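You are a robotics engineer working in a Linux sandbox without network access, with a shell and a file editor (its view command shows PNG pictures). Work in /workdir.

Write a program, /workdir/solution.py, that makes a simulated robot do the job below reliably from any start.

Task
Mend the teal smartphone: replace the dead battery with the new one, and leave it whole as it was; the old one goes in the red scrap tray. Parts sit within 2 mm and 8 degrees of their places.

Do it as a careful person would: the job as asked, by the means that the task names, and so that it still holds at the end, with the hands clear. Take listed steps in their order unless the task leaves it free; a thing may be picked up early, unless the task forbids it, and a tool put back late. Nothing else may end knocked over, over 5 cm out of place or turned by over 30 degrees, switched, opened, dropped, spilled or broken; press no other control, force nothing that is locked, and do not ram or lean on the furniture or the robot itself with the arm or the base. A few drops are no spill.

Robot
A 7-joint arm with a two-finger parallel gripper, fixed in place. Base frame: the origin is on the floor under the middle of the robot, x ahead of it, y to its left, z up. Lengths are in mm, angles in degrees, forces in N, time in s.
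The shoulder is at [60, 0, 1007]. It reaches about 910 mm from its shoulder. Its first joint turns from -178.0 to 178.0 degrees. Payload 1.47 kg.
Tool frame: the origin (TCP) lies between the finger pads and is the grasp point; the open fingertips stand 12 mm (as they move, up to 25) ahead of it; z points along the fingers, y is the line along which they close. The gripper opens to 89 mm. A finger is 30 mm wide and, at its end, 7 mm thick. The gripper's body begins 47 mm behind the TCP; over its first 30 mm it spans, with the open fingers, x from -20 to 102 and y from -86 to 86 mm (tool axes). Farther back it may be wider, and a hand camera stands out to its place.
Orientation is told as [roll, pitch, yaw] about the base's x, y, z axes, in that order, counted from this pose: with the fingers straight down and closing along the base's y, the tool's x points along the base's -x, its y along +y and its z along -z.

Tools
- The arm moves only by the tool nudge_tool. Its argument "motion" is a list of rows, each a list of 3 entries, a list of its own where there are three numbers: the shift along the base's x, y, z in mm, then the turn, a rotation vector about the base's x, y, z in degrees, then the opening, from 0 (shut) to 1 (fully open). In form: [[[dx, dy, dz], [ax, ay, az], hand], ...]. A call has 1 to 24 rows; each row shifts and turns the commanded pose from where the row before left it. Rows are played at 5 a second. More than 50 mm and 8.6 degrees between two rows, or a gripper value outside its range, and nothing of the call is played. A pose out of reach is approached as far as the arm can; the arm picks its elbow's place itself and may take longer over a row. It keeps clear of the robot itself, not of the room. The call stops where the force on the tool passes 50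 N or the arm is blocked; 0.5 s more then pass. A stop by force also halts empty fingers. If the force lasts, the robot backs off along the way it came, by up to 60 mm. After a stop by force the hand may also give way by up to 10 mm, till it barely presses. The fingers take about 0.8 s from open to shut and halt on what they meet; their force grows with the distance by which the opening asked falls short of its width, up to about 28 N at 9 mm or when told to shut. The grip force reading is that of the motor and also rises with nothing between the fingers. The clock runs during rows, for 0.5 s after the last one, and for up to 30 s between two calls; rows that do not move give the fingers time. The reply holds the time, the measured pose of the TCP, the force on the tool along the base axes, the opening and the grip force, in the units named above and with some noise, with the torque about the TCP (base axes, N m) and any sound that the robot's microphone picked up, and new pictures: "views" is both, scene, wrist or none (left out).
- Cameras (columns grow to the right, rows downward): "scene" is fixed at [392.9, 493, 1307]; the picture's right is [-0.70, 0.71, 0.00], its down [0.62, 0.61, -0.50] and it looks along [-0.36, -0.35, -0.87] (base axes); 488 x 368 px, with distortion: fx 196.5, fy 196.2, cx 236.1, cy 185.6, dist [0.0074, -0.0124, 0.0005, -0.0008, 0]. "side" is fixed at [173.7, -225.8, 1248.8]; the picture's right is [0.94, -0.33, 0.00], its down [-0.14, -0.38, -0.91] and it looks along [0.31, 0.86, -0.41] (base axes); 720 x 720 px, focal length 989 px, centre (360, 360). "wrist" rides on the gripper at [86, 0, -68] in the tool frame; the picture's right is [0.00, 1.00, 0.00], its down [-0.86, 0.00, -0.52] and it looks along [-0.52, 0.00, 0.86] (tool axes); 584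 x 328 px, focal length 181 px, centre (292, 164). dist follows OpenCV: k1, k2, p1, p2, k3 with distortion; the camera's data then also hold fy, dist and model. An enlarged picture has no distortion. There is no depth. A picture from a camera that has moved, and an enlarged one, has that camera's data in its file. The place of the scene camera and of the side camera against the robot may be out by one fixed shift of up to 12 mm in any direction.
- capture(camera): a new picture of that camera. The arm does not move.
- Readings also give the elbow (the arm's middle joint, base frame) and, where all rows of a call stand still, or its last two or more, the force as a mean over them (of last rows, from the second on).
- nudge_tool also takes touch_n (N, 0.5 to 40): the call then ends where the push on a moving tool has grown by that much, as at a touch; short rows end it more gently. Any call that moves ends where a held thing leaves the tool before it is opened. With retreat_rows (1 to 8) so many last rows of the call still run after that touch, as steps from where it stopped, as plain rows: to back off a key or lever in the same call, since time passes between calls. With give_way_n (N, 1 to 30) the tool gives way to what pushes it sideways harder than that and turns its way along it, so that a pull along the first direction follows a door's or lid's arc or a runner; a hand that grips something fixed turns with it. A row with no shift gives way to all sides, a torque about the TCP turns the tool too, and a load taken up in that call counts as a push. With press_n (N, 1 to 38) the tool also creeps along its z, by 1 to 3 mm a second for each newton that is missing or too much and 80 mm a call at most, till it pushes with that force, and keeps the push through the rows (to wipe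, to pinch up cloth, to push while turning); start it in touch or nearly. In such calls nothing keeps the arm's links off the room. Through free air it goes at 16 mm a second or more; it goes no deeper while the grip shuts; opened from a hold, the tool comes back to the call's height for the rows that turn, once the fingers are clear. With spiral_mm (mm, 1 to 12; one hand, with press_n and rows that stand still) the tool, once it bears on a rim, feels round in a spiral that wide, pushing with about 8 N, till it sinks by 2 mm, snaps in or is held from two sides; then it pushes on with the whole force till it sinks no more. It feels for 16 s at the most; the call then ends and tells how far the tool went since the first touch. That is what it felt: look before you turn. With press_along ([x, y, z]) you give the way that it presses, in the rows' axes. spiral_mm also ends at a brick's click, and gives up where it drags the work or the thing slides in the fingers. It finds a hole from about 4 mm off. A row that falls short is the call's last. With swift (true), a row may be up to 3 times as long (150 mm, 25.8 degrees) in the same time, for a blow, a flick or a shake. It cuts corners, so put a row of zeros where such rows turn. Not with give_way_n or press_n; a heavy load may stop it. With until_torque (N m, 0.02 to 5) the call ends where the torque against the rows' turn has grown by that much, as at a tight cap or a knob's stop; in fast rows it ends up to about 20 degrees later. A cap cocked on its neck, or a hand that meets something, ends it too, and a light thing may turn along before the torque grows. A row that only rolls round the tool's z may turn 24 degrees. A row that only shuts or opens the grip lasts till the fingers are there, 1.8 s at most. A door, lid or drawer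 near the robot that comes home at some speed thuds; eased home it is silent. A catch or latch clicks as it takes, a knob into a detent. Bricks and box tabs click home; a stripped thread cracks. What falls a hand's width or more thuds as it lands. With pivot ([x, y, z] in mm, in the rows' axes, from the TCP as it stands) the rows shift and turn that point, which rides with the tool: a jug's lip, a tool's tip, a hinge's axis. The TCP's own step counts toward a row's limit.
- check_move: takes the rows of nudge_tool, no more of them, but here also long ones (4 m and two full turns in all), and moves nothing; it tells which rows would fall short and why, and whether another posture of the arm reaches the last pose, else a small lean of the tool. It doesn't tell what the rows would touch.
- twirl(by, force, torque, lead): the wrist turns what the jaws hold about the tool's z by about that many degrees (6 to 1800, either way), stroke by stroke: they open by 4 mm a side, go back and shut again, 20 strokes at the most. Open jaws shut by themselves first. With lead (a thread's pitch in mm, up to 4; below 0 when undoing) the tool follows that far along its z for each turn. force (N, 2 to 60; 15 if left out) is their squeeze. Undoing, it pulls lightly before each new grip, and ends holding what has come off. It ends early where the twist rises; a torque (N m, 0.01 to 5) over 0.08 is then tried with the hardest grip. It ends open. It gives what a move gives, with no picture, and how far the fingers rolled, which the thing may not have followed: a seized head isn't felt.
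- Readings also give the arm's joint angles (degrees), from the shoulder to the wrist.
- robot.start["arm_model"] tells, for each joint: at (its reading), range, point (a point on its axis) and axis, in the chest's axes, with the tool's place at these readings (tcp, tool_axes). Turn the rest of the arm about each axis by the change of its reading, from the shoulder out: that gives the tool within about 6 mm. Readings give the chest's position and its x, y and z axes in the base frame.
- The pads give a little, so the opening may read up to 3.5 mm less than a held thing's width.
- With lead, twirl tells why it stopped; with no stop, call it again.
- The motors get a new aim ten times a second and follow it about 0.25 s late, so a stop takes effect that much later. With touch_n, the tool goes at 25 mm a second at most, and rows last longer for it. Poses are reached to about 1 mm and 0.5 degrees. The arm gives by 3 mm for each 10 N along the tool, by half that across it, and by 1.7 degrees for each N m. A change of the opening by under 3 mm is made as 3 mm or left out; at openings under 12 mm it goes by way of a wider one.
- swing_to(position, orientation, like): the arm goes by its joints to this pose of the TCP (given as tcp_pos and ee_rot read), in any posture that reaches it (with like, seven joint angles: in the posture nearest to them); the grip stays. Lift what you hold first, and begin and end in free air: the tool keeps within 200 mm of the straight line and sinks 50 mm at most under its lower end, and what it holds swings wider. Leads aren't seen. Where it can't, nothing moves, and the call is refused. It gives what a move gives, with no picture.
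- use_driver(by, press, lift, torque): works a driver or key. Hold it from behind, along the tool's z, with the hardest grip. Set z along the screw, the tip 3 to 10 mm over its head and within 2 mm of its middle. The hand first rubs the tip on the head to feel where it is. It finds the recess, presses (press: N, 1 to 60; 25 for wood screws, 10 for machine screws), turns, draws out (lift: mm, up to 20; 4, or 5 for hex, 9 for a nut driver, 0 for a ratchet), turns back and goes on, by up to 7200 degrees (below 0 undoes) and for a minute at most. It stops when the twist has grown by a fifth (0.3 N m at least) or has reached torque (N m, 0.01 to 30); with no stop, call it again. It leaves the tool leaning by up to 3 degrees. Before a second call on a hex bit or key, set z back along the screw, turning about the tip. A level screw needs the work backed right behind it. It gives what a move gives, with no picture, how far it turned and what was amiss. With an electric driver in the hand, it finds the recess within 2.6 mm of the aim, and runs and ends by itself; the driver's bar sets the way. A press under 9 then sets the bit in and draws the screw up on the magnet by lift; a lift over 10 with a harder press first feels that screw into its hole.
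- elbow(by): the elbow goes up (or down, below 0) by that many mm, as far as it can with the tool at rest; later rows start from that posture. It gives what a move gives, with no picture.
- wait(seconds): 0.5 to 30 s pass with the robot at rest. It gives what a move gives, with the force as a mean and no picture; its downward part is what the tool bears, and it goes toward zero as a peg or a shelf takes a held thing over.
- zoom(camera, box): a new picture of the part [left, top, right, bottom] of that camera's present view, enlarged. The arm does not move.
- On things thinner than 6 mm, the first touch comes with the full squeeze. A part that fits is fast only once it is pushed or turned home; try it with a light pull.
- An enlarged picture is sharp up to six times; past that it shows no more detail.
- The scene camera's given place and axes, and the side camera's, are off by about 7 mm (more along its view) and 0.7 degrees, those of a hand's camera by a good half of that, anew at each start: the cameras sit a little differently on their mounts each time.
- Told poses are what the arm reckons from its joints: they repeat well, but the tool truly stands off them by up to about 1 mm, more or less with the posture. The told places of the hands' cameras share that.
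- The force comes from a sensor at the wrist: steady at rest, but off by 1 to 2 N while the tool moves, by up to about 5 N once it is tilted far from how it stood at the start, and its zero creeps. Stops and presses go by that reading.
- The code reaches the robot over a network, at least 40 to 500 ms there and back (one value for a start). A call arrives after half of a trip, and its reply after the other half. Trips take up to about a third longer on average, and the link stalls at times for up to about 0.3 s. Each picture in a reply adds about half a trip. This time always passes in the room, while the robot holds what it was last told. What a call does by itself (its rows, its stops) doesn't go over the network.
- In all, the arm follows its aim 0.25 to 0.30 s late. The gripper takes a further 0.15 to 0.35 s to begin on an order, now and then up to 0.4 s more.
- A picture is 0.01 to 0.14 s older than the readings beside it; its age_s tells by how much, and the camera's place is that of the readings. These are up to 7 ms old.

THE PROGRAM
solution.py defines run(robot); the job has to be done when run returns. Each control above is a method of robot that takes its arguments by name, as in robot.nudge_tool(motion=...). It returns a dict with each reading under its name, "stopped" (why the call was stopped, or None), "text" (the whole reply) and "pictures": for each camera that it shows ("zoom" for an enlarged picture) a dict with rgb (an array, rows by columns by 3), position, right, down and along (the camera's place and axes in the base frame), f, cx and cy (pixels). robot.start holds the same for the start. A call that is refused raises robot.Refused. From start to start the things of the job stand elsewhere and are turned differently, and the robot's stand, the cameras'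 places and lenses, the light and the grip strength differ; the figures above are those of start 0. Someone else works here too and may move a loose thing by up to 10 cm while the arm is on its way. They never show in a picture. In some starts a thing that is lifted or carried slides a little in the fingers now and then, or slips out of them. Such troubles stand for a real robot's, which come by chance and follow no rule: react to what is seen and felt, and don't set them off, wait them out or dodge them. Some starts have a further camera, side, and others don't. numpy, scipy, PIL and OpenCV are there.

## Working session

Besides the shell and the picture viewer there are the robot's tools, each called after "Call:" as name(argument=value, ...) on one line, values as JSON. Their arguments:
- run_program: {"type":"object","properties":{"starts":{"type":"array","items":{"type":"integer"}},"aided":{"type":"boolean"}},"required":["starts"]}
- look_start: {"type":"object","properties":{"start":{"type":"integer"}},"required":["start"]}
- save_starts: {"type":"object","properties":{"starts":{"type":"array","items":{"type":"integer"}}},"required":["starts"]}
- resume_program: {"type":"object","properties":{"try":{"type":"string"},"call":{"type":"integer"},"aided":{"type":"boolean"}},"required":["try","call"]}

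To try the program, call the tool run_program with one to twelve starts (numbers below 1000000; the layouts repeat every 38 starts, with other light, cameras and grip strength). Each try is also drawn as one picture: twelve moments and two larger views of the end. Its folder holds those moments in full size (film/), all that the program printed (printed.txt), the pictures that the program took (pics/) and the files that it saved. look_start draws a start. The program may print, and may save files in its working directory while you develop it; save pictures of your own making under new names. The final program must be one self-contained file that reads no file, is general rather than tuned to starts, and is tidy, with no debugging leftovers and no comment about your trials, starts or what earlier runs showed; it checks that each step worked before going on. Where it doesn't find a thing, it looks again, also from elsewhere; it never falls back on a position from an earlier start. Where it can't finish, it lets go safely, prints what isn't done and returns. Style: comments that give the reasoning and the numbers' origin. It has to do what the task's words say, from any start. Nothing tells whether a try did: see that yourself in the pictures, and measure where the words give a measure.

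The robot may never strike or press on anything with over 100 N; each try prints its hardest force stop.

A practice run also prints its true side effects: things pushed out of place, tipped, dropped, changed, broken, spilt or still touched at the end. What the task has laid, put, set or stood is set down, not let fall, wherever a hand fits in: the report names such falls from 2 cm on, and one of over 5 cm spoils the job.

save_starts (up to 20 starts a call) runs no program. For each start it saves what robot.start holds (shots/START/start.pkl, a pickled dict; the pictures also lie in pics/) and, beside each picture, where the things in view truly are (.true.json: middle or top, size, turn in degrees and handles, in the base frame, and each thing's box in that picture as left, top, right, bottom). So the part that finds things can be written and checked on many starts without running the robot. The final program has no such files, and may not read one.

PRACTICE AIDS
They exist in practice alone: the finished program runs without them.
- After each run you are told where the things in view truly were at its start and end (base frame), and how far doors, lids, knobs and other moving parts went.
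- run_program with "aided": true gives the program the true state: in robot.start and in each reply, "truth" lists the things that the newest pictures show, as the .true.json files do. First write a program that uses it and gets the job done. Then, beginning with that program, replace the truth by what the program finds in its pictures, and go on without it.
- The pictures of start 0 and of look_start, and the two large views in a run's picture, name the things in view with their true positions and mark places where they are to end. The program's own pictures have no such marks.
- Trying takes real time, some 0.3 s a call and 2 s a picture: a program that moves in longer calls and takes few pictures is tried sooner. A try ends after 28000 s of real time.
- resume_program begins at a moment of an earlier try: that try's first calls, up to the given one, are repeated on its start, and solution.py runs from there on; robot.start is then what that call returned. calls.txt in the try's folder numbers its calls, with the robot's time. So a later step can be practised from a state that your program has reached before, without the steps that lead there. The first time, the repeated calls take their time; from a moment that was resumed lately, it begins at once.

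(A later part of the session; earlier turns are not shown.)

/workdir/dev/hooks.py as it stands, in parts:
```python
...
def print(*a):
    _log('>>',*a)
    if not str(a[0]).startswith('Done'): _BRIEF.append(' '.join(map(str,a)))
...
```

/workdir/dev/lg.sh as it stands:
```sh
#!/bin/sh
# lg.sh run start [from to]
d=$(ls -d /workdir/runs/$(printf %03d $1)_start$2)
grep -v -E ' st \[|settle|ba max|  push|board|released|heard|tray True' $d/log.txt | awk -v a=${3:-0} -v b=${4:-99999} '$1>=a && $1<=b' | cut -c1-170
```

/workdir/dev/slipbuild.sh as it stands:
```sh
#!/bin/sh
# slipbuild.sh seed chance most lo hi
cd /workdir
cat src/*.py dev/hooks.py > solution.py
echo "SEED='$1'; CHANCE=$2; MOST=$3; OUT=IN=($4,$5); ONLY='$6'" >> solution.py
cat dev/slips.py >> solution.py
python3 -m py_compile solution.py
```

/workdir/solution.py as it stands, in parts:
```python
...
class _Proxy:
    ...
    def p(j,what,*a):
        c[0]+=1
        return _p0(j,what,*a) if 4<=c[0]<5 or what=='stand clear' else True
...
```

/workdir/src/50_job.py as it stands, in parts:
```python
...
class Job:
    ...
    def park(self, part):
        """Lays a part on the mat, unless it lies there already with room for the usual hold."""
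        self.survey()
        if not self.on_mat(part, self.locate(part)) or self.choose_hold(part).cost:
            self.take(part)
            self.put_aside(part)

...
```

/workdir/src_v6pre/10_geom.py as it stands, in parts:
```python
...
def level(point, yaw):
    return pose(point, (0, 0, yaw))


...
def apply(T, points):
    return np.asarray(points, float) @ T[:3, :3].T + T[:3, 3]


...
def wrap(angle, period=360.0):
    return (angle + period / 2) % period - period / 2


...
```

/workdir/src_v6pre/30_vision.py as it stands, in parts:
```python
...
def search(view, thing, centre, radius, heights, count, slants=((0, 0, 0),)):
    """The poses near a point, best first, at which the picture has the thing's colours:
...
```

```bash
cd /workdir; head -24 runs/055_start25/joints.txt | cut -c1-140; sh dev/lg.sh 55 25 | awk '!/q0\.[0-3]/' | awk '!/none at/ || /none at \[ *-[34][0-9]\. /' | cut -c1-130 | head -40; grep -E "tray True" runs/055_start25/log.txt | head -1
```

```text
1 nudge_tool [236.1, 419.7, 919.9] [0.2, 0.0, -45.4] [-60.0, -114.2, 47.3, 117.4, 96.8, 137.4, -119.4] [-46.9, 262.9, 920.1]
2 nudge_tool [236.7, 598.5, 918.7] [0.0, -0.1, -45.5] [-69.4, -94.7, 57.2, 74.9, 104.7, 120.0, -93.5] [-2.0, 291.0, 1010.8]
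3 swing_to [236.6, 598.3, 919.0] [0.1, -0.2, -45.5] [-61.9, -65.4, 95.1, 75.7, 64.8, 91.2, -91.3] [-19.9, 261.0, 1125.1]
4 swing_to [236.7, 598.2, 918.6] [0.1, -0.2, -45.5] [-62.0, -64.1, 96.8, 75.9, 63.1, 90.1, -90.9] [-19.3, 259.8, 1129.1]
6 nudge_tool [235.4, 419.6, 919.7] [0.2, -0.2, -45.4] [-60.2, -114.6, 46.8, 117.5, 97.0, 137.8, -119.3] [-47.0, 263.0, 917.8]
7 nudge_tool [219.0, 475.5, 919.8] [-0.2, 0.3, -45.5] [-60.6, -110.8, 47.7, 107.8, 102.2, 135.4, -109.6] [-47.1, 269.0, 936.0]
9 nudge_tool [374.5, 515.9, 919.8] [-0.1, -0.1, -45.5] [-79.7, -94.1, 59.8, 81.0, 99.7, 119.0, -111.7] [52.0, 298.0, 1012.1]
10 swing_to [374.2, 516.4, 920.0] [-0.2, 0.0, -45.7] [-72.7, -62.5, 95.6, 82.0, 62.0, 88.9, -107.4] [32.1, 266.1, 1138.0]
11 swing_to [374.4, 516.8, 919.8] [-0.1, 0.0, -45.7] [-72.8, -61.5, 96.7, 82.1, 60.8, 88.0, -107.0] [33.1, 264.0, 1142.1]
12 swing_to [374.3, 516.8, 919.6] [-0.2, 0.0, -45.7] [-73.0, -60.1, 98.3, 82.2, 59.2, 86.9, -106.4] [34.0, 261.9, 1146.0]
13 swing_to [374.3, 516.8, 919.7] [-0.1, 0.0, -45.7] [-73.2, -58.7, 99.9, 82.3, 57.5, 85.7, -105.8] [36.1, 259.1, 1152.0]
14 swing_to [374.4, 516.9, 919.8] [-0.1, 0.0, -45.7] [-73.4, -57.5, 101.3, 82.5, 56.2, 84.7, -105.3] [37.1, 257.0, 1155.9]
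15 swing_to [374.2, 516.9, 919.3] [-0.1, 0.0, -45.7] [-73.6, -56.7, 102.3, 82.6, 55.2, 84.0, -104.9] [38.0, 255.1, 1158.9]
17 nudge_tool [236.2, 419.0, 919.3] [0.0, 0.0, -45.7] [-26.8, -20.9, 88.6, 123.8, 24.5, 59.2, -85.7] [-8.0, 93.1, 1281.0]
18 swing_to [235.7, 418.5, 919.1] [0.1, -0.1, -45.7] [13.5, 0.2, 53.9, 125.1, -0.4, 54.8, -66.7] [81.0, 49.1, 1300.2]
19 swing_to [235.9, 418.6, 919.5] [0.2, -0.1, -45.7] [13.4, 0.1, 53.9, 125.1, -0.3, 54.7, -66.8] [81.0, 49.1, 1300.2]
20 swing_to [235.9, 418.6, 919.5] [0.2, -0.1, -45.7] [13.4, 0.1, 53.9, 125.1, -0.3, 54.7, -66.8] [81.0, 49.1, 1300.2]
21 swing_to [235.9, 418.6, 919.5] [0.2, -0.1, -45.7] [13.4, 0.1, 53.9, 125.1, -0.3, 54.7, -66.8] [81.0, 49.1, 1300.2]
22 swing_to [235.9, 418.6, 919.5] [0.2, -0.1, -45.7] [13.4, 0.1, 53.9, 125.1, -0.3, 54.7, -66.8] [81.0, 49.1, 1300.2]
23 swing_to [235.9, 418.6, 919.5] [0.2, -0.1, -45.7] [13.4, 0.1, 53.9, 125.1, -0.3, 54.7, -66.8] [81.0, 49.1, 1300.2]
24 nudge_tool [236.4, 598.8, 919.3] [0.1, -0.2, -45.7] [43.3, 40.3, 44.2, 78.8, -28.5, 72.2, -44.9] [194.0, 177.2, 1206.0]
25 swing_to [236.5, 598.5, 919.1] [0.0, -0.3, -45.5] [60.8, 33.8, 17.7, 79.6, -10.8, 68.3, -54.8] [146.0, 185.8, 1223.1]
26 swing_to [237.0, 598.2, 919.2] [0.0, -0.3, -45.5] [71.9, 32.7, 2.3, 79.8, -1.6, 67.7, -60.0] [121.2, 193.0, 1225.1]
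28 nudge_tool [279.7, 542.0, 829.5] [-0.1, 0.1, -45.5] [65.9, 30.7, 2.3, 98.5, -1.4, 50.9, -65.7] [136.8, 178.0, 1232.0]
  1130 #31  sight connector bracket [-34.6  18.7 -27.2  -2.9   1.8  87.8] q0.83 m0.78 DOWN n 165 T[-35, 19, -29] y-92 t180
  1137 #34  HOLD connector bracket turn 0 [-13. -15.] cost 4.8 slope 15
  1150 #41  >> Setback (take out the connector bracket): something is in the fingers' way
  1189 #59  sight connector bracket [-35.2  18.9 -27.5  -4.3   2.2  88.1] q0.73 m0.68 DOWN n 349 T[-35, 19, -29] y-92 t180
  1197 #61  measure connector bracket [-35.2  19.  -27.5  -2.3  -4.3 -90.5] q0.41 n 2 T[-35, 19, -29] y-92 t180
  1197 #62  HOLD connector bracket turn 0 [-18.  60.] cost 5.5 slope 61
  1214 #70  >> Setback (take out the connector bracket): something is in the fingers' way
  1260 #89  sight connector bracket [-34.8  18.8 -26.   -0.    0.   88.2] q0.74 m0.74 DOWN n 324 T[-35, 19, -29] y-92 t180
  1267 #91  measure connector bracket [-34.7  19.3 -26.   -0.   -0.  -91.9] q0.53 n 2 T[-35, 19, -29] y-92 t180
  1267 #92  HOLD connector bracket turn 0 [-18.  60.] cost 5.5 slope 60
  1276 #96  >> Setback (take out the connector bracket): it is hemmed in
  1313 #112 sight connector bracket [-34.6  19.  -27.3  -2.8   4.5  88.4] q0.68 m0.63 DOWN n 345 T[-35, 19, -29] y-92 t180
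  1452 #155 sight connector bracket [-201.3 -117.7  -36.3    0.    -0.   -13.7] q0.58 m0.52  n 339 T[-35, 19, -29] y-92 t180
  1534 #177 sight connector bracket [-237.8 -104.7  -14.7  -50.    -3.1   78.3] q0.41 m0.40  n 167 T[-35, 19, -29] y-92 t180
  1543 #179 measure connector bracket [-34.9  19.1 -27.3  -4.5  -2.8 -91.1] q0.43 n 2 T[-35, 19, -29] y-92 t180
  1543 #180 HOLD connector bracket turn 0 [-13. -15.] cost 4.8 slope 17
  1558 #188 >> Setback (take out the connector bracket): something is in the fingers' way
  1593 #204 sight connector bracket none at [-35.  19. -27.] n 216 T[-35, 19, -29] y-92 t180
  1733 #248 sight connector bracket [-199.2 -113.7  -20.8   -0.    -0.    75.5] q0.46 m0.46 DOWN n 322 T[-35, 19, -29] y-92 t180
  1807 #267 sight connector bracket [-237.4 -101.8   -6.   -41.8   28.4   72.6] q0.41 m0.40  n 165 T[-35, 19, -29] y-92 t180
  1807 #267 >> Setback (take out the connector bracket): it is not to be seen
  1848 #283 sight connector bracket [-34.5  18.8 -27.5  -0.1   0.1  88. ] q0.62 m0.62 DOWN n 342 T[-35, 19, -29] y-92 t180
  1925 #307 sight connector bracket [-236.9 -109.4  -23.8  -18.9    8.5   75.4] q0.41 m0.40  n 167 T[-35, 19, -29] y-92 t180
  2032 #337 sight connector bracket [-175.6  -87.3  -13.1   19.3    8.8   77.3] q0.48 m0.44  n 317 T[-35, 19, -29] y-92 t180
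  2109 #360 measure connector bracket [-35.5  19.6 -27.5  -0.1  -0.1 -91.6] q0.46 n 2 T[-35, 19, -29] y-92 t180
  2109 #361 HOLD connector bracket turn 0 [-10. -15.] cost 4.5 slope 15
  2124 #369 >> Setback (take out the connector bracket): something is in the fingers' way
  2158 #385 sight connector bracket none at [-35.  19. -27.] n 216 T[-35, 19, -29] y-92 t180
  2340 #433 sight connector bracket [-209.3 -115.5  -34.1   -0.     0.   -14. ] q0.58 m0.51  n 343 T[-35, 19, -29] y-92 t180
  2360 #440 sight connector bracket [-236.9 -107.4  -21.8  -18.1    8.6   75. ] q0.41 m0.40  n 159 T[-35, 19, -29] y-92 t180
  2360 #440 >> Setback (take out the connector bracket): it is not to be seen
  2360 #440 >> Not done: take out the connector bracket; put the dead battery in the scrap tray; fit the new battery; refit the co
  2372 #444 >> Done: stand clear
  1102 #16  tray True [-114.94   56.28  -14.     -0.01   -0.    102.28] (1.0, 1.0, 4, 0.04)
```

```bash
cd /workdir; cat >> dev/hooks.py <<'EOF'
_sg=Job.sight
def _s(self,*a):
    if getattr(self.arm,'t',0)>_J.setdefault('t0',getattr(self.arm,'t',0))+1700: raise RuntimeError('practice time cut')
    return _sg(self,*a)
Job.sight=_s
EOF
sh dev/slipbuild.sh r56 0.3 2 15 110; python3 -c "print([(s,s%38) for s in range(114,126)])"
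```

```text
[(114, 0), (115, 1), (116, 2), (117, 3), (118, 4), (119, 5), (120, 6), (121, 7), (122, 8), (123, 9), (124, 10), (125, 11)]
```

Call:
run_program(starts=[114,115,116,117,118,119,120,121,122,123,124,125], aided=true)

```text
start 114: the program ran to its end; ended at 1146 s after 758 calls; force stops 0; side effects: none; picture: runs/056_start114/film.png
truly, at the start (base frame, mm): new battery middle [343.0, 417.0, 754.0], turned 56.0 degrees; smartphone cover middle [424.0, 580.0, 775.0], turned 45.0 degrees; red scrap tray top [272.0, 513.0, 744.0], turned 45.0 degrees; scrap tray middle [272.0, 513.0, 752.0], turned 45.0 degrees; battery rest middle [348.0, 414.0, 746.0], turned 56.0 degrees; smartphone leaflet middle [247.0, 794.0, 873.0], turned 46.0 degrees
truly, at the end (base frame, mm): new battery middle [428.0, 576.0, 773.0], turned 45.0 degrees; smartphone cover middle [424.0, 580.0, 775.0], turned 45.0 degrees; dead battery middle [272.0, 513.0, 746.0], turned -45.0 degrees; red scrap tray top [272.0, 513.0, 744.0], turned 45.0 degrees; scrap tray middle [272.0, 513.0, 752.0], turned 45.0 degrees; battery rest middle [348.0, 414.0, 746.0], turned 56.0 degrees; smartphone leaflet middle [247.0, 794.0, 873.0], turned 46.0 degrees; polishing cloth middle [652.0, 831.0, 758.0], its own corners [[708.0, 819.0, 741.0], [695.0, 898.0, 751.0], [525.0, 826.0, 741.0], [667.0, 770.0, 741.0]], 24% lying open
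[drop cover out 131] | [drop connect out 30] | it slipped out of the fingers | it slipped out of the fingers | it slipped out of the fingers cpu 198

start 115: the program ran to its end; ended at 1491 s after 709 calls; force stops 0; side effects: none; picture: runs/056_start115/film.png
truly, at the start (base frame, mm): new battery middle [348.0, 428.0, 754.0], turned 60.0 degrees; smartphone cover middle [353.0, 580.0, 775.0], turned 45.0 degrees; red scrap tray top [228.0, 550.0, 744.0], turned -42.0 degrees; battery rest middle [354.0, 425.0, 746.0], turned 60.0 degrees
truly, at the end (base frame, mm): new battery middle [357.0, 576.0, 773.0], turned 45.0 degrees; smartphone cover middle [353.0, 580.0, 775.0], turned 45.0 degrees; dead battery middle [228.0, 551.0, 746.0], turned -42.0 degrees; red scrap tray top [227.0, 549.0, 744.0], turned -42.0 degrees; scrap tray middle [227.0, 549.0, 752.0], turned -42.0 degrees; battery rest middle [354.0, 425.0, 746.0], turned 60.0 degrees; smartphone leaflet middle [228.0, 833.0, 873.0], turned 49.0 degrees; polishing cloth middle [582.0, 831.0, 758.0], its own corners [[637.0, 819.0, 741.0], [625.0, 898.0, 751.0], [454.0, 826.0, 741.0], [596.0, 770.0, 741.0]], 24% lying open
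[drop cover out 70] | [drop connect out 23] | it slipped out of the fingers cpu 522

start 116: the program ran to its end; ended at 912 s after 604 calls; force stops 0; side effects: none; picture: runs/056_start116/film.png
truly, at the start (base frame, mm): new battery middle [277.0, 384.0, 754.0], turned 78.0 degrees; smartphone cover middle [318.0, 545.0, 775.0], turned 45.0 degrees; red scrap tray top [166.0, 477.0, 744.0], turned 45.0 degrees; door lever middle [-307.0, 502.0, 1021.0], turned to -0.0 degrees (shut 0.0, open 40.0); scrap tray middle [166.0, 477.0, 752.0], turned 45.0 degrees; battery rest middle [284.0, 383.0, 746.0], turned 78.0 degrees
truly, at the end (base frame, mm): new battery middle [322.0, 541.0, 773.0], turned 45.0 degrees; coil plate middle [326.0, 537.0, 774.0], turned 45.0 degrees; connector bracket middle [299.0, 564.0, 775.0], turned 45.0 degrees; smartphone cover middle [474.0, 658.0, 744.0], turned 45.0 degrees; dead battery middle [173.0, 484.0, 746.0], turned -45.0 degrees; red scrap tray top [166.0, 477.0, 744.0], turned 45.0 degrees; scrap tray middle [166.0, 477.0, 752.0], turned 45.0 degrees; battery rest middle [284.0, 383.0, 746.0], turned 78.0 degrees; smartphone leaflet middle [175.0, 771.0, 873.0], turned 41.0 degrees; polishing cloth middle [546.0, 795.0, 758.0], its own corners [[602.0, 783.0, 741.0], [589.0, 862.0, 751.0], [419.0, 791.0, 741.0], [561.0, 734.0, 741.0]], 24% lying open
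truly, parts that move: door lever turns from 0 (shut) to 40 (open) degrees: -0 at the start, -0 to -0 on the way, -0 at the end
[drop coil pl out 72] | [drop coil pl in 106] | the fingers do not close on it | it is out of reach | Not done: refit the cover; see that the dead battery is still in the tray cpu 90

start 117: the program ran to its end; ended at 751 s after 538 calls; force stops 0; side effects: none; picture: runs/056_start117/film.png
truly, at the start (base frame, mm): new battery middle [334.0, 414.0, 754.0], turned 34.0 degrees; smartphone cover middle [424.0, 580.0, 775.0], turned 45.0 degrees; red scrap tray top [272.0, 513.0, 744.0], turned 45.0 degrees; scrap tray middle [272.0, 513.0, 752.0], turned 45.0 degrees; battery rest middle [337.0, 408.0, 746.0], turned 34.0 degrees; door lever middle [-200.0, 538.0, 1021.0], turned to -0.0 degrees (shut 0.0, open 40.0)
truly, at the end (base frame, mm): new battery middle [428.0, 576.0, 773.0], turned 45.0 degrees; smartphone cover middle [424.0, 580.0, 775.0], turned 45.0 degrees; dead battery middle [271.0, 511.0, 746.0], turned -45.0 degrees; red scrap tray top [272.0, 513.0, 744.0], turned 45.0 degrees; scrap tray middle [272.0, 513.0, 752.0], turned 45.0 degrees; battery rest middle [337.0, 408.0, 746.0], turned 34.0 degrees; smartphone leaflet middle [286.0, 830.0, 873.0], turned 43.0 degrees; polishing cloth middle [652.0, 831.0, 758.0], its own corners [[708.0, 819.0, 741.0], [695.0, 898.0, 751.0], [525.0, 826.0, 741.0], [667.0, 770.0, 741.0]], 24% lying open
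truly, parts that move: door lever turns from 0 (shut) to 40 (open) degrees: -0 at the start, -0 to -0 on the way, -0 at the end
[drop connect in 71] | [drop coil pl in 39] cpu 78

start 118: the program ran to its end; ended at 897 s after 551 calls; force stops 0; side effects: none; picture: runs/056_start118/film.png
truly, at the start (base frame, mm): new battery middle [370.0, 330.0, 754.0], turned 76.0 degrees; smartphone cover middle [424.0, 509.0, 775.0], turned 45.0 degrees; red scrap tray top [272.0, 442.0, 744.0], turned 45.0 degrees; door lever middle [-200.0, 467.0, 1021.0], turned to -0.0 degrees (shut 0.0, open 40.0); scrap tray middle [272.0, 442.0, 752.0], turned 45.0 degrees; smartphone leaflet middle [239.0, 681.0, 873.0], turned 40.0 degrees
truly, at the end (base frame, mm): new battery middle [428.0, 505.0, 773.0], turned 45.0 degrees; smartphone cover middle [424.0, 509.0, 775.0], turned 45.0 degrees; dead battery middle [273.0, 443.0, 746.0], turned -45.0 degrees; red scrap tray top [272.0, 442.0, 744.0], turned 45.0 degrees; scrap tray middle [272.0, 442.0, 752.0], turned 45.0 degrees; smartphone leaflet middle [239.0, 681.0, 873.0], turned 40.0 degrees; battery rest middle [376.0, 328.0, 746.0], turned 76.0 degrees; polishing cloth middle [652.0, 760.0, 758.0], its own corners [[708.0, 748.0, 741.0], [695.0, 827.0, 751.0], [525.0, 755.0, 741.0], [667.0, 699.0, 741.0]], 24% lying open
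truly, parts that move: door lever turns from 0 (shut) to 40 (open) degrees: -0 at the start, -0 to -0 on the way, -0 at the end
[drop dead ba out 106] | the fingers do not close on it | [drop connect in 72] cpu 93

start 119: the program ran to its end; ended at 849 s after 591 calls; force stops 0; side effects: none; picture: runs/056_start119/film.png
truly, at the start (base frame, mm): new battery middle [317.0, 319.0, 754.0], turned 59.0 degrees; smartphone cover middle [354.0, 509.0, 775.0], turned 45.0 degrees; red scrap tray top [202.0, 442.0, 744.0], turned 45.0 degrees; door lever middle [-271.0, 467.0, 1021.0], turned to -0.0 degrees (shut 0.0, open 40.0); scrap tray middle [202.0, 442.0, 752.0], turned 45.0 degrees; smartphone leaflet middle [199.0, 722.0, 873.0], turned 49.0 degrees
truly, at the end (base frame, mm): new battery middle [358.0, 505.0, 773.0], turned 45.0 degrees; smartphone cover middle [354.0, 509.0, 775.0], turned 45.0 degrees; dead battery middle [203.0, 442.0, 746.0], turned -45.0 degrees; red scrap tray top [202.0, 442.0, 744.0], turned 45.0 degrees; scrap tray middle [202.0, 442.0, 752.0], turned 45.0 degrees; smartphone leaflet middle [199.0, 722.0, 873.0], turned 49.0 degrees; battery rest middle [323.0, 316.0, 746.0], turned 59.0 degrees; polishing cloth middle [582.0, 760.0, 758.0], its own corners [[637.0, 748.0, 741.0], [625.0, 827.0, 751.0], [455.0, 755.0, 741.0], [597.0, 699.0, 741.0]], 24% lying open
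truly, parts that move: door lever turns from 0 (shut) to 40 (open) degrees: -0 at the start, -0 to -0 on the way, -0 at the end
[drop dead ba out 27] | [drop connect in 65] cpu 118

start 120: the program ran to its end; ended at 733 s after 489 calls; force stops 0; side effects: none; picture: runs/056_start120/film.png
truly, at the start (base frame, mm): new battery middle [277.0, 387.0, 754.0], turned 62.0 degrees; smartphone cover middle [283.0, 580.0, 775.0], turned 45.0 degrees; red scrap tray top [131.0, 513.0, 744.0], turned 45.0 degrees; battery rest middle [283.0, 384.0, 746.0], turned 62.0 degrees; scrap tray middle [131.0, 513.0, 752.0], turned 45.0 degrees; smartphone leaflet middle [81.0, 741.0, 873.0], turned 44.0 degrees
truly, at the end (base frame, mm): new battery middle [286.0, 576.0, 773.0], turned 45.0 degrees; smartphone cover middle [283.0, 580.0, 775.0], turned 45.0 degrees; dead battery middle [137.0, 518.0, 746.0], turned -45.0 degrees; red scrap tray top [131.0, 513.0, 744.0], turned 45.0 degrees; scrap tray middle [131.0, 513.0, 752.0], turned 45.0 degrees; smartphone leaflet middle [81.0, 741.0, 873.0], turned 44.0 degrees; battery rest middle [283.0, 384.0, 746.0], turned 62.0 degrees; polishing cloth middle [511.0, 831.0, 758.0], its own corners [[567.0, 819.0, 741.0], [554.0, 898.0, 751.0], [384.0, 826.0, 741.0], [526.0, 770.0, 741.0]], 24% lying open
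the fingers do not close on it | [drop coil pl in 99] cpu 43

start 121: the program ran to its end; ended at 1314 s after 744 calls; force stops 0; side effects: none; picture: runs/056_start121/film.png
truly, at the start (base frame, mm): new battery middle [382.0, 293.0, 754.0], turned 46.0 degrees; smartphone cover middle [460.0, 474.0, 775.0], turned 45.0 degrees; red scrap tray top [308.0, 407.0, 744.0], turned 45.0 degrees; smartphone leaflet middle [242.0, 629.0, 873.0], turned 49.0 degrees; door lever middle [-165.0, 432.0, 1021.0], turned to -0.0 degrees (shut 0.0, open 40.0); scrap tray middle [308.0, 407.0, 752.0], turned 45.0 degrees; battery rest middle [387.0, 289.0, 746.0], turned 46.0 degrees
truly, at the end (base frame, mm): new battery middle [463.0, 470.0, 773.0], turned 45.0 degrees; smartphone cover middle [460.0, 474.0, 775.0], turned 45.0 degrees; dead battery middle [316.0, 414.0, 746.0], turned -45.0 degrees; red scrap tray top [308.0, 407.0, 744.0], turned 45.0 degrees; scrap tray middle [308.0, 407.0, 752.0], turned 45.0 degrees; smartphone leaflet middle [242.0, 629.0, 873.0], turned 49.0 degrees; battery rest middle [387.0, 289.0, 746.0], turned 46.0 degrees; polishing cloth middle [688.0, 725.0, 758.0], its own corners [[743.0, 713.0, 741.0], [731.0, 792.0, 751.0], [561.0, 720.0, 741.0], [702.0, 664.0, 741.0]], 24% lying open
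truly, parts that move: door lever turns from 0 (shut) to 40 (open) degrees: -0 at the start, -0 to -0 on the way, -0 at the end
[drop connect out 16] | the fingers do not close on it | it is hemmed in | [drop new bat in 95] cpu 317

start 122: the program ran to its end; ended at 1240 s after 658 calls; force stops 0; side effects: none; picture: runs/056_start122/film.png
truly, at the start (base frame, mm): new battery middle [233.0, 279.0, 754.0], turned 26.0 degrees; smartphone cover middle [318.0, 474.0, 775.0], turned 45.0 degrees; red scrap tray top [166.0, 407.0, 744.0], turned 45.0 degrees; battery rest middle [236.0, 274.0, 746.0], turned 26.0 degrees
truly, at the end (base frame, mm): new battery middle [322.0, 470.0, 773.0], turned 45.0 degrees; smartphone cover middle [318.0, 474.0, 775.0], turned 45.0 degrees; dead battery middle [167.0, 408.0, 746.0], turned -45.0 degrees; red scrap tray top [166.0, 407.0, 744.0], turned 45.0 degrees; scrap tray middle [166.0, 407.0, 752.0], turned 45.0 degrees; smartphone leaflet middle [160.0, 653.0, 873.0], turned 44.0 degrees; battery rest middle [236.0, 274.0, 746.0], turned 26.0 degrees; polishing cloth middle [546.0, 725.0, 758.0], its own corners [[602.0, 713.0, 741.0], [589.0, 792.0, 751.0], [419.0, 720.0, 741.0], [561.0, 664.0, 741.0]], 24% lying open
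[drop connect in 17] | the fingers do not close on it | it is hemmed in | [drop coil pl in 56] cpu 102

start 123: the program ran to its end; ended at 1215 s after 677 calls; force stops 0; side effects: none; picture: runs/056_start123/film.png
truly, at the start (base frame, mm): new battery middle [288.0, 306.0, 754.0], turned 47.0 degrees; smartphone cover middle [353.0, 509.0, 775.0], turned 45.0 degrees; red scrap tray top [201.0, 442.0, 744.0], turned 45.0 degrees; battery rest middle [293.0, 301.0, 746.0], turned 47.0 degrees; scrap tray middle [201.0, 442.0, 752.0], turned 45.0 degrees; smartphone leaflet middle [177.0, 683.0, 873.0], turned 46.0 degrees
truly, at the end (base frame, mm): new battery middle [357.0, 506.0, 773.0], turned 45.0 degrees; smartphone cover middle [353.0, 509.0, 775.0], turned 45.0 degrees; dead battery middle [202.0, 443.0, 746.0], turned -45.0 degrees; red scrap tray top [201.0, 442.0, 744.0], turned 45.0 degrees; scrap tray middle [201.0, 442.0, 752.0], turned 45.0 degrees; smartphone leaflet middle [177.0, 683.0, 873.0], turned 46.0 degrees; battery rest middle [293.0, 301.0, 746.0], turned 47.0 degrees; polishing cloth middle [582.0, 760.0, 758.0], its own corners [[637.0, 748.0, 741.0], [625.0, 827.0, 751.0], [454.0, 755.0, 741.0], [596.0, 699.0, 741.0]], 24% lying open
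[drop coil pl out 25] | [drop dead ba out 93] | it slipped out of the fingers | it slipped out of the fingers | the fingers do not get down beside it cpu 169

start 124: the program ran to its end; ended at 777 s after 535 calls; force stops 0; side effects: none; picture: runs/056_start124/film.png
truly, at the start (base frame, mm): new battery middle [349.0, 447.0, 754.0], turned 34.0 degrees; smartphone cover middle [389.0, 615.0, 775.0], turned 45.0 degrees; red scrap tray top [261.0, 566.0, 744.0], turned -150.0 degrees; battery rest middle [353.0, 441.0, 746.0], turned 34.0 degrees
truly, at the end (base frame, mm): new battery middle [393.0, 611.0, 773.0], turned 45.0 degrees; smartphone cover middle [389.0, 615.0, 775.0], turned 45.0 degrees; dead battery middle [261.0, 567.0, 746.0], turned -60.0 degrees; red scrap tray top [261.0, 566.0, 744.0], turned -150.0 degrees; scrap tray middle [261.0, 566.0, 752.0], turned -150.0 degrees; smartphone leaflet middle [170.0, 776.0, 873.0], turned 45.0 degrees; battery rest middle [353.0, 441.0, 746.0], turned 34.0 degrees; polishing cloth middle [617.0, 866.0, 758.0], its own corners [[673.0, 854.0, 741.0], [660.0, 933.0, 751.0], [490.0, 861.0, 741.0], [632.0, 805.0, 741.0]], 24% lying open
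[drop dead ba out 84] | [drop cover in 119] cpu 87

start 125: the program ran to its end; ended at 1115 s after 613 calls; force stops 0; side effects: none; picture: runs/056_start125/film.png
truly, at the start (base frame, mm): new battery middle [335.0, 300.0, 754.0], turned 45.0 degrees; smartphone cover middle [353.0, 438.0, 775.0], turned 45.0 degrees; red scrap tray top [201.0, 371.0, 744.0], turned 45.0 degrees; battery rest middle [339.0, 295.0, 746.0], turned 45.0 degrees; scrap tray middle [201.0, 371.0, 752.0], turned 45.0 degrees
truly, at the end (base frame, mm): new battery middle [357.0, 435.0, 773.0], turned 45.0 degrees; smartphone cover middle [353.0, 438.0, 775.0], turned 45.0 degrees; dead battery middle [204.0, 381.0, 746.0], turned -42.0 degrees; red scrap tray top [199.0, 375.0, 744.0], turned 48.0 degrees; scrap tray middle [199.0, 375.0, 752.0], turned 48.0 degrees; smartphone leaflet middle [152.0, 578.0, 873.0], turned 49.0 degrees; battery rest middle [339.0, 295.0, 746.0], turned 46.0 degrees; polishing cloth middle [582.0, 689.0, 758.0], its own corners [[637.0, 677.0, 741.0], [625.0, 756.0, 751.0], [454.0, 685.0, 741.0], [596.0, 628.0, 741.0]], 24% lying open
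[drop dead ba out 71] | [drop new bat in 39] | the fingers do not close on it cpu 154
```

```bash
cd /workdir; sh dev/lg.sh 56 116 | grep -E "cover" | cut -c1-150 | head -30; grep calib runs/056_start116/log.txt | head -1; echo; sh dev/lg.sh 56 115 | grep -E "sight|DROP|Setback|HOLD" | cut -c1-140 | head -60
```

```text
    46 #33  measure cover [-0.2  0.3 -0.   0.1 -0.   0.1] q0.93 n 2 T[0, 1, -5] y0 t0
    65 #47  picked cover [-0.1   0.3  -0.35  0.18 -0.02  0.09] 58.9
    65 #47  spot for cover [112. -88. -31.   0.   0.   0.]
    70 #51  grip cover [-0.09 -0.25 -0.36  0.06 -0.19  0.07] [0.94] 58.9
    86 #61  measure cover [112.7 -86.9 -31.    0.   -0.   -0.1] q0.90 n 2 T[112, -86, -36] y0 t0
    86 #61  >> Done: take off the cover
   727 #473 measure cover [113.5 -87.  -30.9  -0.1  -0.   -0.7] q0.98 n 2 T[113, -87, -36] y-1 t0
   747 #487 >> Setback (refit the cover): the fingers do not close on it
   759 #497 measure cover [113.5 -87.  -30.9  -0.1  -0.   -0.7] q0.00 n 2 T[190, -29, -36] y0 t0
   769 #501 sight cover none at [113. -87. -31.] n 156 T[190, -29, -36] y0 t0
   789 #506 sight cover [190.4 -29.2 -30.7  -0.    0.1  -0.3] q0.79 m0.79  n 256 T[190, -29, -36] y0 t0
   801 #508 measure cover [190.7 -29.5 -30.9  -0.2  -0.   -0.6] q0.81 n 2 T[190, -29, -36] y0 t0
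   801 #509 >> Setback (refit the cover): it is out of reach
   811 #517 measure cover [191.2 -29.7 -30.9  -0.3  -0.1  -0.6] q0.82 n 2 T[190, -29, -36] y0 t0
   811 #518 >> Setback (refit the cover): it is out of reach
   823 #527 measure cover [191.2 -29.8 -30.9  -0.3  -0.1  -0.7] q0.82 n 2 T[190, -29, -36] y0 t0
   823 #528 >> Setback (refit the cover): it is out of reach
   833 #536 measure cover [191.3 -29.8 -30.8  -0.4  -0.1  -0.7] q0.83 n 2 T[190, -29, -36] y0 t0
   833 #537 >> Setback (refit the cover): it is out of reach
   844 #545 measure cover [191.3 -29.7 -30.8  -0.4  -0.1  -0.7] q0.83 n 2 T[190, -29, -36] y0 t0
   844 #546 >> Setback (refit the cover): it is out of reach
   855 #555 measure cover [190.9 -29.4 -30.8  -0.3  -0.1  -0.7] q0.83 n 2 T[190, -29, -36] y0 t0
   855 #556 >> Setback (refit the cover): it is out of reach
   866 #564 measure cover [191.1 -29.5 -30.7  -0.4  -0.1  -0.7] q0.83 n 2 T[190, -29, -36] y0 t0
   866 #565 >> Setback (refit the cover): it is out of reach
   876 #573 measure cover [191.4 -29.6 -30.7  -0.5  -0.2  -0.7] q0.82 n 2 T[190, -29, -36] y0 t0
   876 #574 >> Setback (refit the cover): it is out of reach
   887 #582 measure cover [191.3 -29.6 -30.7  -0.4  -0.2  -0.7] q0.82 n 2 T[190, -29, -36] y0 t0
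   887 #583 >> Setback (refit the cover): it is out of reach
   898 #592 measure cover [191.2 -29.5 -30.7  -0.4  -0.2  -0.7] q0.82 n 2 T[190, -29, -36] y0 t0
    34 #23  calib [318.8  544.42 779.74   0.     0.    44.93] cam [-1.82 -1.3   2.79  0.25  0.09  0.07] (1.0, 1.0, 45, 1.0)

    60 #48  DROP cover out [  0. -70.  13.  -0.  -0.   0.]
    66 #51  >> Setback (take off the cover): it slipped out of the fingers
    82 #63  sight cover [  1.9 -77.1  -8.   20.9   4.    0.4] q0.95 m0.90  n 259 T[2, -75, -11] y1 t21
    89 #66  HOLD cover turn 0 [ -9. -15.] cost 4.2 slope 7
   131 #92  sight cover [-207.6  -76.7  -31.1   -0.5   -0.9    0.1] q0.90 m0.85  n 292 T[-208, -77, -35] y0 t0
   204 #146 DROP connector bracket out [ 22.  28.  10.  -0.   0. -90.]
   209 #149 >> Setback (take out the connector bracket): it slipped out of the fingers
   233 #163 sight connector bracket [ 25.1  27.7  -1.1  22.4  15.7 106.8] q1.00 m0.69  n 182 T[24, 28, -3] y-73 t24
   240 #166 HOLD connector bracket turn 0 [ 1. 30.] cost 4.0 slope 11
   289 #199 sight connector bracket [ 77.4  27.2 -34.   -0.    0.   91. ] q1.00 m0.75  n 202 T[77, 27, -37] y-89 t0
   326 #222 >> Setback (put the dead battery in the scrap tray): it slipped out of the fingers
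   348 #234 sight dead battery [-97.6  57.  -30.2  -0.   -0.  -40.4] q0.76 m0.75  n 320 T[-94, 62, -33] y-41 t0
   357 #237 HOLD dead battery turn 0 [0. 0.] cost 4.0 slope 0
   411 #269 sight dead battery [-219.3   35.9  -34.7   -0.1   -0.    -0.3] q0.87 m0.87  n 328 T[-219, 43, -37] y0 t0
   451 #292 >> Setback (put the dead battery in the scrap tray): it slipped out of the fingers
   478 #304 sight dead battery [-133.9   55.5  -18.8  -11.9   17.3  -56.8] q0.66 m0.61  n 308 T[-130, 59, -23] y-59 t19
   524 #311 sight dead battery [-134.    55.3  -18.8  -11.4   16.5  -56.7] q0.65 m0.60  n 452 T[-130, 59, -23] y-59 t19
   574 #317 sight dead battery [ 192.9 -153.8    1.6  -10.4   38.7  -30.4] q0.25 m0.19  n 434 T[-130, 59, -23] y-59 t19
   607 #321 sight dead battery [-192.2 -237.9    6.8  -58.   -15.4  -25.5] q0.21 m0.14  n 189 T[-130, 59, -23] y-59 t19
   632 #325 sight dead battery none at [-145. -201.  -18.] n 164 T[-130, 59, -23] y-59 t19
   656 #329 sight dead battery none at [ -34. -257.  -18.] n 248 T[-130, 59, -23] y-59 t19
   688 #336 sight dead battery none at [-211. -197.  -18.] n 288 T[-130, 59, -23] y-59 t19
   720 #340 sight dead battery none at [-221. -218.  -34.] n 288 T[-130, 59, -23] y-59 t19
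   750 #345 sight dead battery none at [ 29.  56. -34.] n 288 T[-130, 59, -23] y-59 t19
   788 #352 sight dead battery none at [-268. -180.  -18.] n 288 T[-130, 59, -23] y-59 t19
   817 #357 sight dead battery none at [-287. -160.  -18.] n 288 T[-130, 59, -23] y-59 t19
   844 #361 sight dead battery [  63.9 -149.5  -14.8  -13.1  -47.7 -164.9] q0.23 m0.23 DOWN n 290 T[-130, 59, -23] y-59 t19
   874 #368 sight dead battery none at [-184. -205.  -34.] n 196 T[-130, 59, -23] y-59 t19
   894 #372 sight dead battery none at [-170. -226.  -34.] n 192 T[-130, 59, -23] y-59 t19
   923 #377 sight dead battery none at [-244. -187.  -34.] n 288 T[-130, 59, -23] y-59 t19
   952 #381 sight dead battery none at [-229. -176.  -18.] n 288 T[-130, 59, -23] y-59 t19
   992 #388 sight dead battery [ 16.6 -11.4  -1.8  -1.6   8.7 178.2] q0.35 m0.31 DOWN n 422 T[-130, 59, -23] y-59 t19
  1020 #395 sight dead battery [-134.1   55.6  -19.1  -11.1   17.   -56.8] q0.66 m0.61  n 304 T[-130, 59, -23] y-59 t19
  1061 #401 sight dead battery [ 29.  -54.2 -28.6  -1.8  -4.4   1. ] q0.24 m0.25 DOWN n 427 T[-130, 59, -23] y-59 t19
  1072 #404 HOLD dead battery turn 0 [0. 0.] cost 4.0 slope 19
  1123 #432 sight dead battery [-219.9   35.8  -34.3   -0.     0.    -0.4] q0.88 m0.88  n 331 T[-220, 42, -37] y0 t0
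  1196 #476 sight new battery [-109.1 -110.4  -22.8   -0.1   -0.    15.2] q0.95 m0.95  n 375 T[-111, -104, -25] y15 t0
```

```bash
cd /workdir; cat > dev/moves.py <<'EOF'
exec(open('/workdir/dev/off.py').read())
import re
n=0; park={}
for f in sorted(glob.glob('/workdir/runs/0[2-5]*/log.txt')):
    L=open(f).read().split('\n'); c=[l for l in L if ' calib [' in l]
    if not c: continue
    x=[float(a) for a in c[-1].split('[')[1].split(']')[0].split()]; P=level(x[:3],x[5])
    dist=lambda p:math.hypot(*(apply(P,(p[0],p[1],0))[:2]-(60,0)))
    last={}; dirty=set(); n+=any('Done: refit the cover' in l for l in L)
    for l in L:
        m=re.search(r'picked (.*?) \[',l)
        if m: last.pop(m[1],None)
        m=re.search(r'(measure|sight) (.*?) \[(.*?)\] q([\d.]+)',l)
        if m and 'none' not in l and float(m[4])>0.7:
            v=np.array(m[3].split(),float)
            if m[2] in last and math.dist(v[:2],last[m[2]][:2])>25: print(f[14:27],m[2],last[m[2]][:2].round(),v[:2].round(),'d %.0f r %.0f -> %.0f'%(math.dist(v[:2],last[m[2]][:2]),dist(last[m[2]]),dist(v)),'dyaw %.0f'%wrap(v[5]-last[m[2]][5],180))
            last[m[2]]=v
        m=re.search(r'spot for (.*?) \[(.*?)\]',l)
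        if m and f[14:17]>='040': v=np.array(m[2].split(),float); park.setdefault(m[1],[]).append(dist(v))
print(n,'whole runs')
for k,v in park.items(): print(k,len(v),np.percentile(v,[10,25,50,75,90,100]).round())
EOF
python3 dev/moves.py; for s in 121 122; do sh dev/lg.sh 56 $s | grep -E "sight conn|DRAG|HOLD" | awk '!/none at/' | awk '!/q0\.[0-3]/'| cut -c1-140; done
```

```text
032_start17/l connector bracket [  -1. -100.] [-103. -149.] d 114 r 587 -> 476 dyaw -25
032_start17/l connector bracket [-108. -148.] [12. 48.] d 230 r 472 -> 653 dyaw 9
032_start5/lo connector bracket [84. 28.] [158.  19.] d 74 r 676 -> 746 dyaw -36
034_start3/lo new battery [-51. -27.] [-44. -60.] d 34 r 629 -> 630 dyaw 1
035_start47/l cover [112. -96.] [111. -20.] d 76 r 682 -> 691 dyaw 0
035_start50/l coil plate [ 56. -63.] [ 97. -17.] d 62 r 675 -> 720 dyaw 10
037_start47/l connector bracket [-85. -50.] [-65.  22.] d 75 r 493 -> 532 dyaw -0
038_start93/l connector bracket [76. 28.] [151.  47.] d 77 r 703 -> 779 dyaw 6
044_start60/l connector bracket [-72. -29.] [-146.  -26.] d 75 r 501 -> 428 dyaw -3
046_start78/l coil plate [97. 28.] [166.  64.] d 78 r 703 -> 781 dyaw 1
049_start101/ coil plate [  61. -128.] [110. -95.] d 58 r 691 -> 745 dyaw -1
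049_start86/l cover [ -27. -144.] [  -2. -159.] d 29 r 643 -> 667 dyaw -0
056_start116/ cover [114. -87.] [190. -29.] d 96 r 691 -> 778 dyaw 0
056_start118/ connector bracket [77. 29.] [119. -51.] d 91 r 707 -> 739 dyaw 26
056_start121/ connector bracket [16. 26.] [55.  1.] d 47 r 638 -> 675 dyaw 11
056_start125/ connector bracket [  36. -136.] [  -7. -172.] d 56 r 555 -> 515 dyaw -3
104 whole runs
cover 80 [462. 535. 629. 682. 698. 703.]
coil plate 84 [479. 528. 647. 687. 699. 704.]
connector bracket 80 [458. 517. 702. 749. 771. 783.]
dead battery 18 [381. 439. 476. 539. 586. 702.]
new battery 12 [343. 414. 514. 699. 701. 702.]
   169 #126 sight connector bracket [14.4 22.  -0.7 -5.4  9.3 90.5] q0.66 m0.53  n 158 T[14, 22, -3] y-90 t5
   180 #131 sight connector bracket [-16.6  69.  -18.7   5.  -44.   -4. ] q0.42 m0.38  n 146 T[14, 22, -3] y-90 t5
   207 #139 sight connector bracket [-205.9  -95.2  -15.2  -25.2  -11.6   93.9] q0.62 m0.51  n 321 T[14, 22, -3] y-90 t5
   232 #147 sight connector bracket [-185.7  -97.1  -31.1    1.6  -19.3    0.7] q0.54 m0.46 DOWN n 327 T[14, 22, -3] y-90 t5
   260 #155 sight connector bracket [-208.3  -92.8  -23.9  -19.    -0.3   94.2] q0.54 m0.47  n 321 T[14, 22, -3] y-90 t5
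   287 #163 sight connector bracket [-177.1  -98.1  -36.4    0.    -0.     1. ] q0.58 m0.51  n 335 T[14, 22, -3] y-90 t5
   339 #177 sight connector bracket [-209.   -68.4  -25.5  -16.4  -10.6   91.9] q0.55 m0.47  n 291 T[14, 22, -3] y-90 t5
   467 #211 sight connector bracket [-207.2  -97.2  -18.7  -18.5    0.2   94.1] q0.57 m0.48  n 326 T[14, 22, -3] y-90 t5
   550 #236 HOLD connector bracket turn 90 [0. 0.] cost 4.0 slope 10
   597 #268 sight connector bracket [13.  21.6  0.7  0.   0.  82. ] q0.69 m0.59  n 173 T[13, 22, -3] y-97 t5
   605 #271 HOLD connector bracket turn 0 [0. 0.] cost 4.0 slope 0
   665 #304 sight connector bracket [15.5 25.8  0.3 -2.8  3.2 80.7] q0.77 m0.59  n 296 T[15, 25, -3] y-99 t5
   673 #307 HOLD connector bracket turn 270 [-21. -15.] cost 4.8 slope 11
   685 #312 DRAG from [15.8 25.4 25.3  0.   0.   0.1] to [30.1 11.3 25.3] F [0.1 0.3 1.3]
   687 #313 DRAG end [30.1 10.7 22.8  0.1  0.   0. ] F [0.8 0.2 2.2] True
   720 #328 sight connector bracket [ 55.    1.  -34.7  -0.    0.   91.3] q0.97 m0.97 DOWN n 268 T[55, 1, -38] y-89 t180
   871 #423 HOLD new battery turn 0 [0. 0.] cost 4.0 slope 13
  1032 #534 HOLD connector bracket turn 90 [-28.  60.] cost -4.0 slope 60
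  1094 #564 sight connector bracket [ 98.9  -3.7 -34.6   0.   -0.   73.1] q1.00 m0.75  n 207 T[99, -4, -38] y-107 t0
   498 #283 sight connector bracket [-13.5  13.5   0.   -3.4   4.4  79.5] q0.93 m0.66  n 201 T[-13, 14, -2] y-100 t5
   506 #286 HOLD connector bracket turn 270 [0. 0.] cost 4.0 slope 5
   569 #314 sight connector bracket [-14.9  13.5  -0.1   0.    0.   76.7] q0.95 m0.72  n 205 T[-15, 14, -2] y-103 t5
   582 #318 HOLD connector bracket turn 0 [0. 0.] cost 4.0 slope 0
   647 #350 sight connector bracket [-12.5  17.9  -0.6  -0.    0.   75.7] q0.96 m0.73  n 209 T[-13, 19, -2] y-104 t5
   658 #354 HOLD connector bracket turn 270 [-22.   0.] cost 4.5 slope 0
   673 #359 DRAG from [-12.1  17.9  25.6   0.    0.   -0.1] to [ 2.   3.8 25.6] F [-0.6  0.5  0.6]
   676 #360 DRAG end [ 2.6  5.5 25.2  0.1 -0.2  0. ] F [-3.   0.8  3.9] True
   701 #372 sight connector bracket [ 0.8  5.4  1.2 -0.   0.  78.6] q0.91 m0.70  n 196 T[1, 5, -1] y-101 t1
   710 #375 HOLD connector bracket turn 0 [ 8. 15.] cost 4.2 slope 15
   769 #403 sight connector bracket [-95.5 -43.8 -33.7   0.   -0.   90.3] q1.00 m0.75  n 200 T[-96, -44, -37] y-90 t0
   971 #509 HOLD coil plate turn 270 [ 9. 15.] cost 4.2 slope 5
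```

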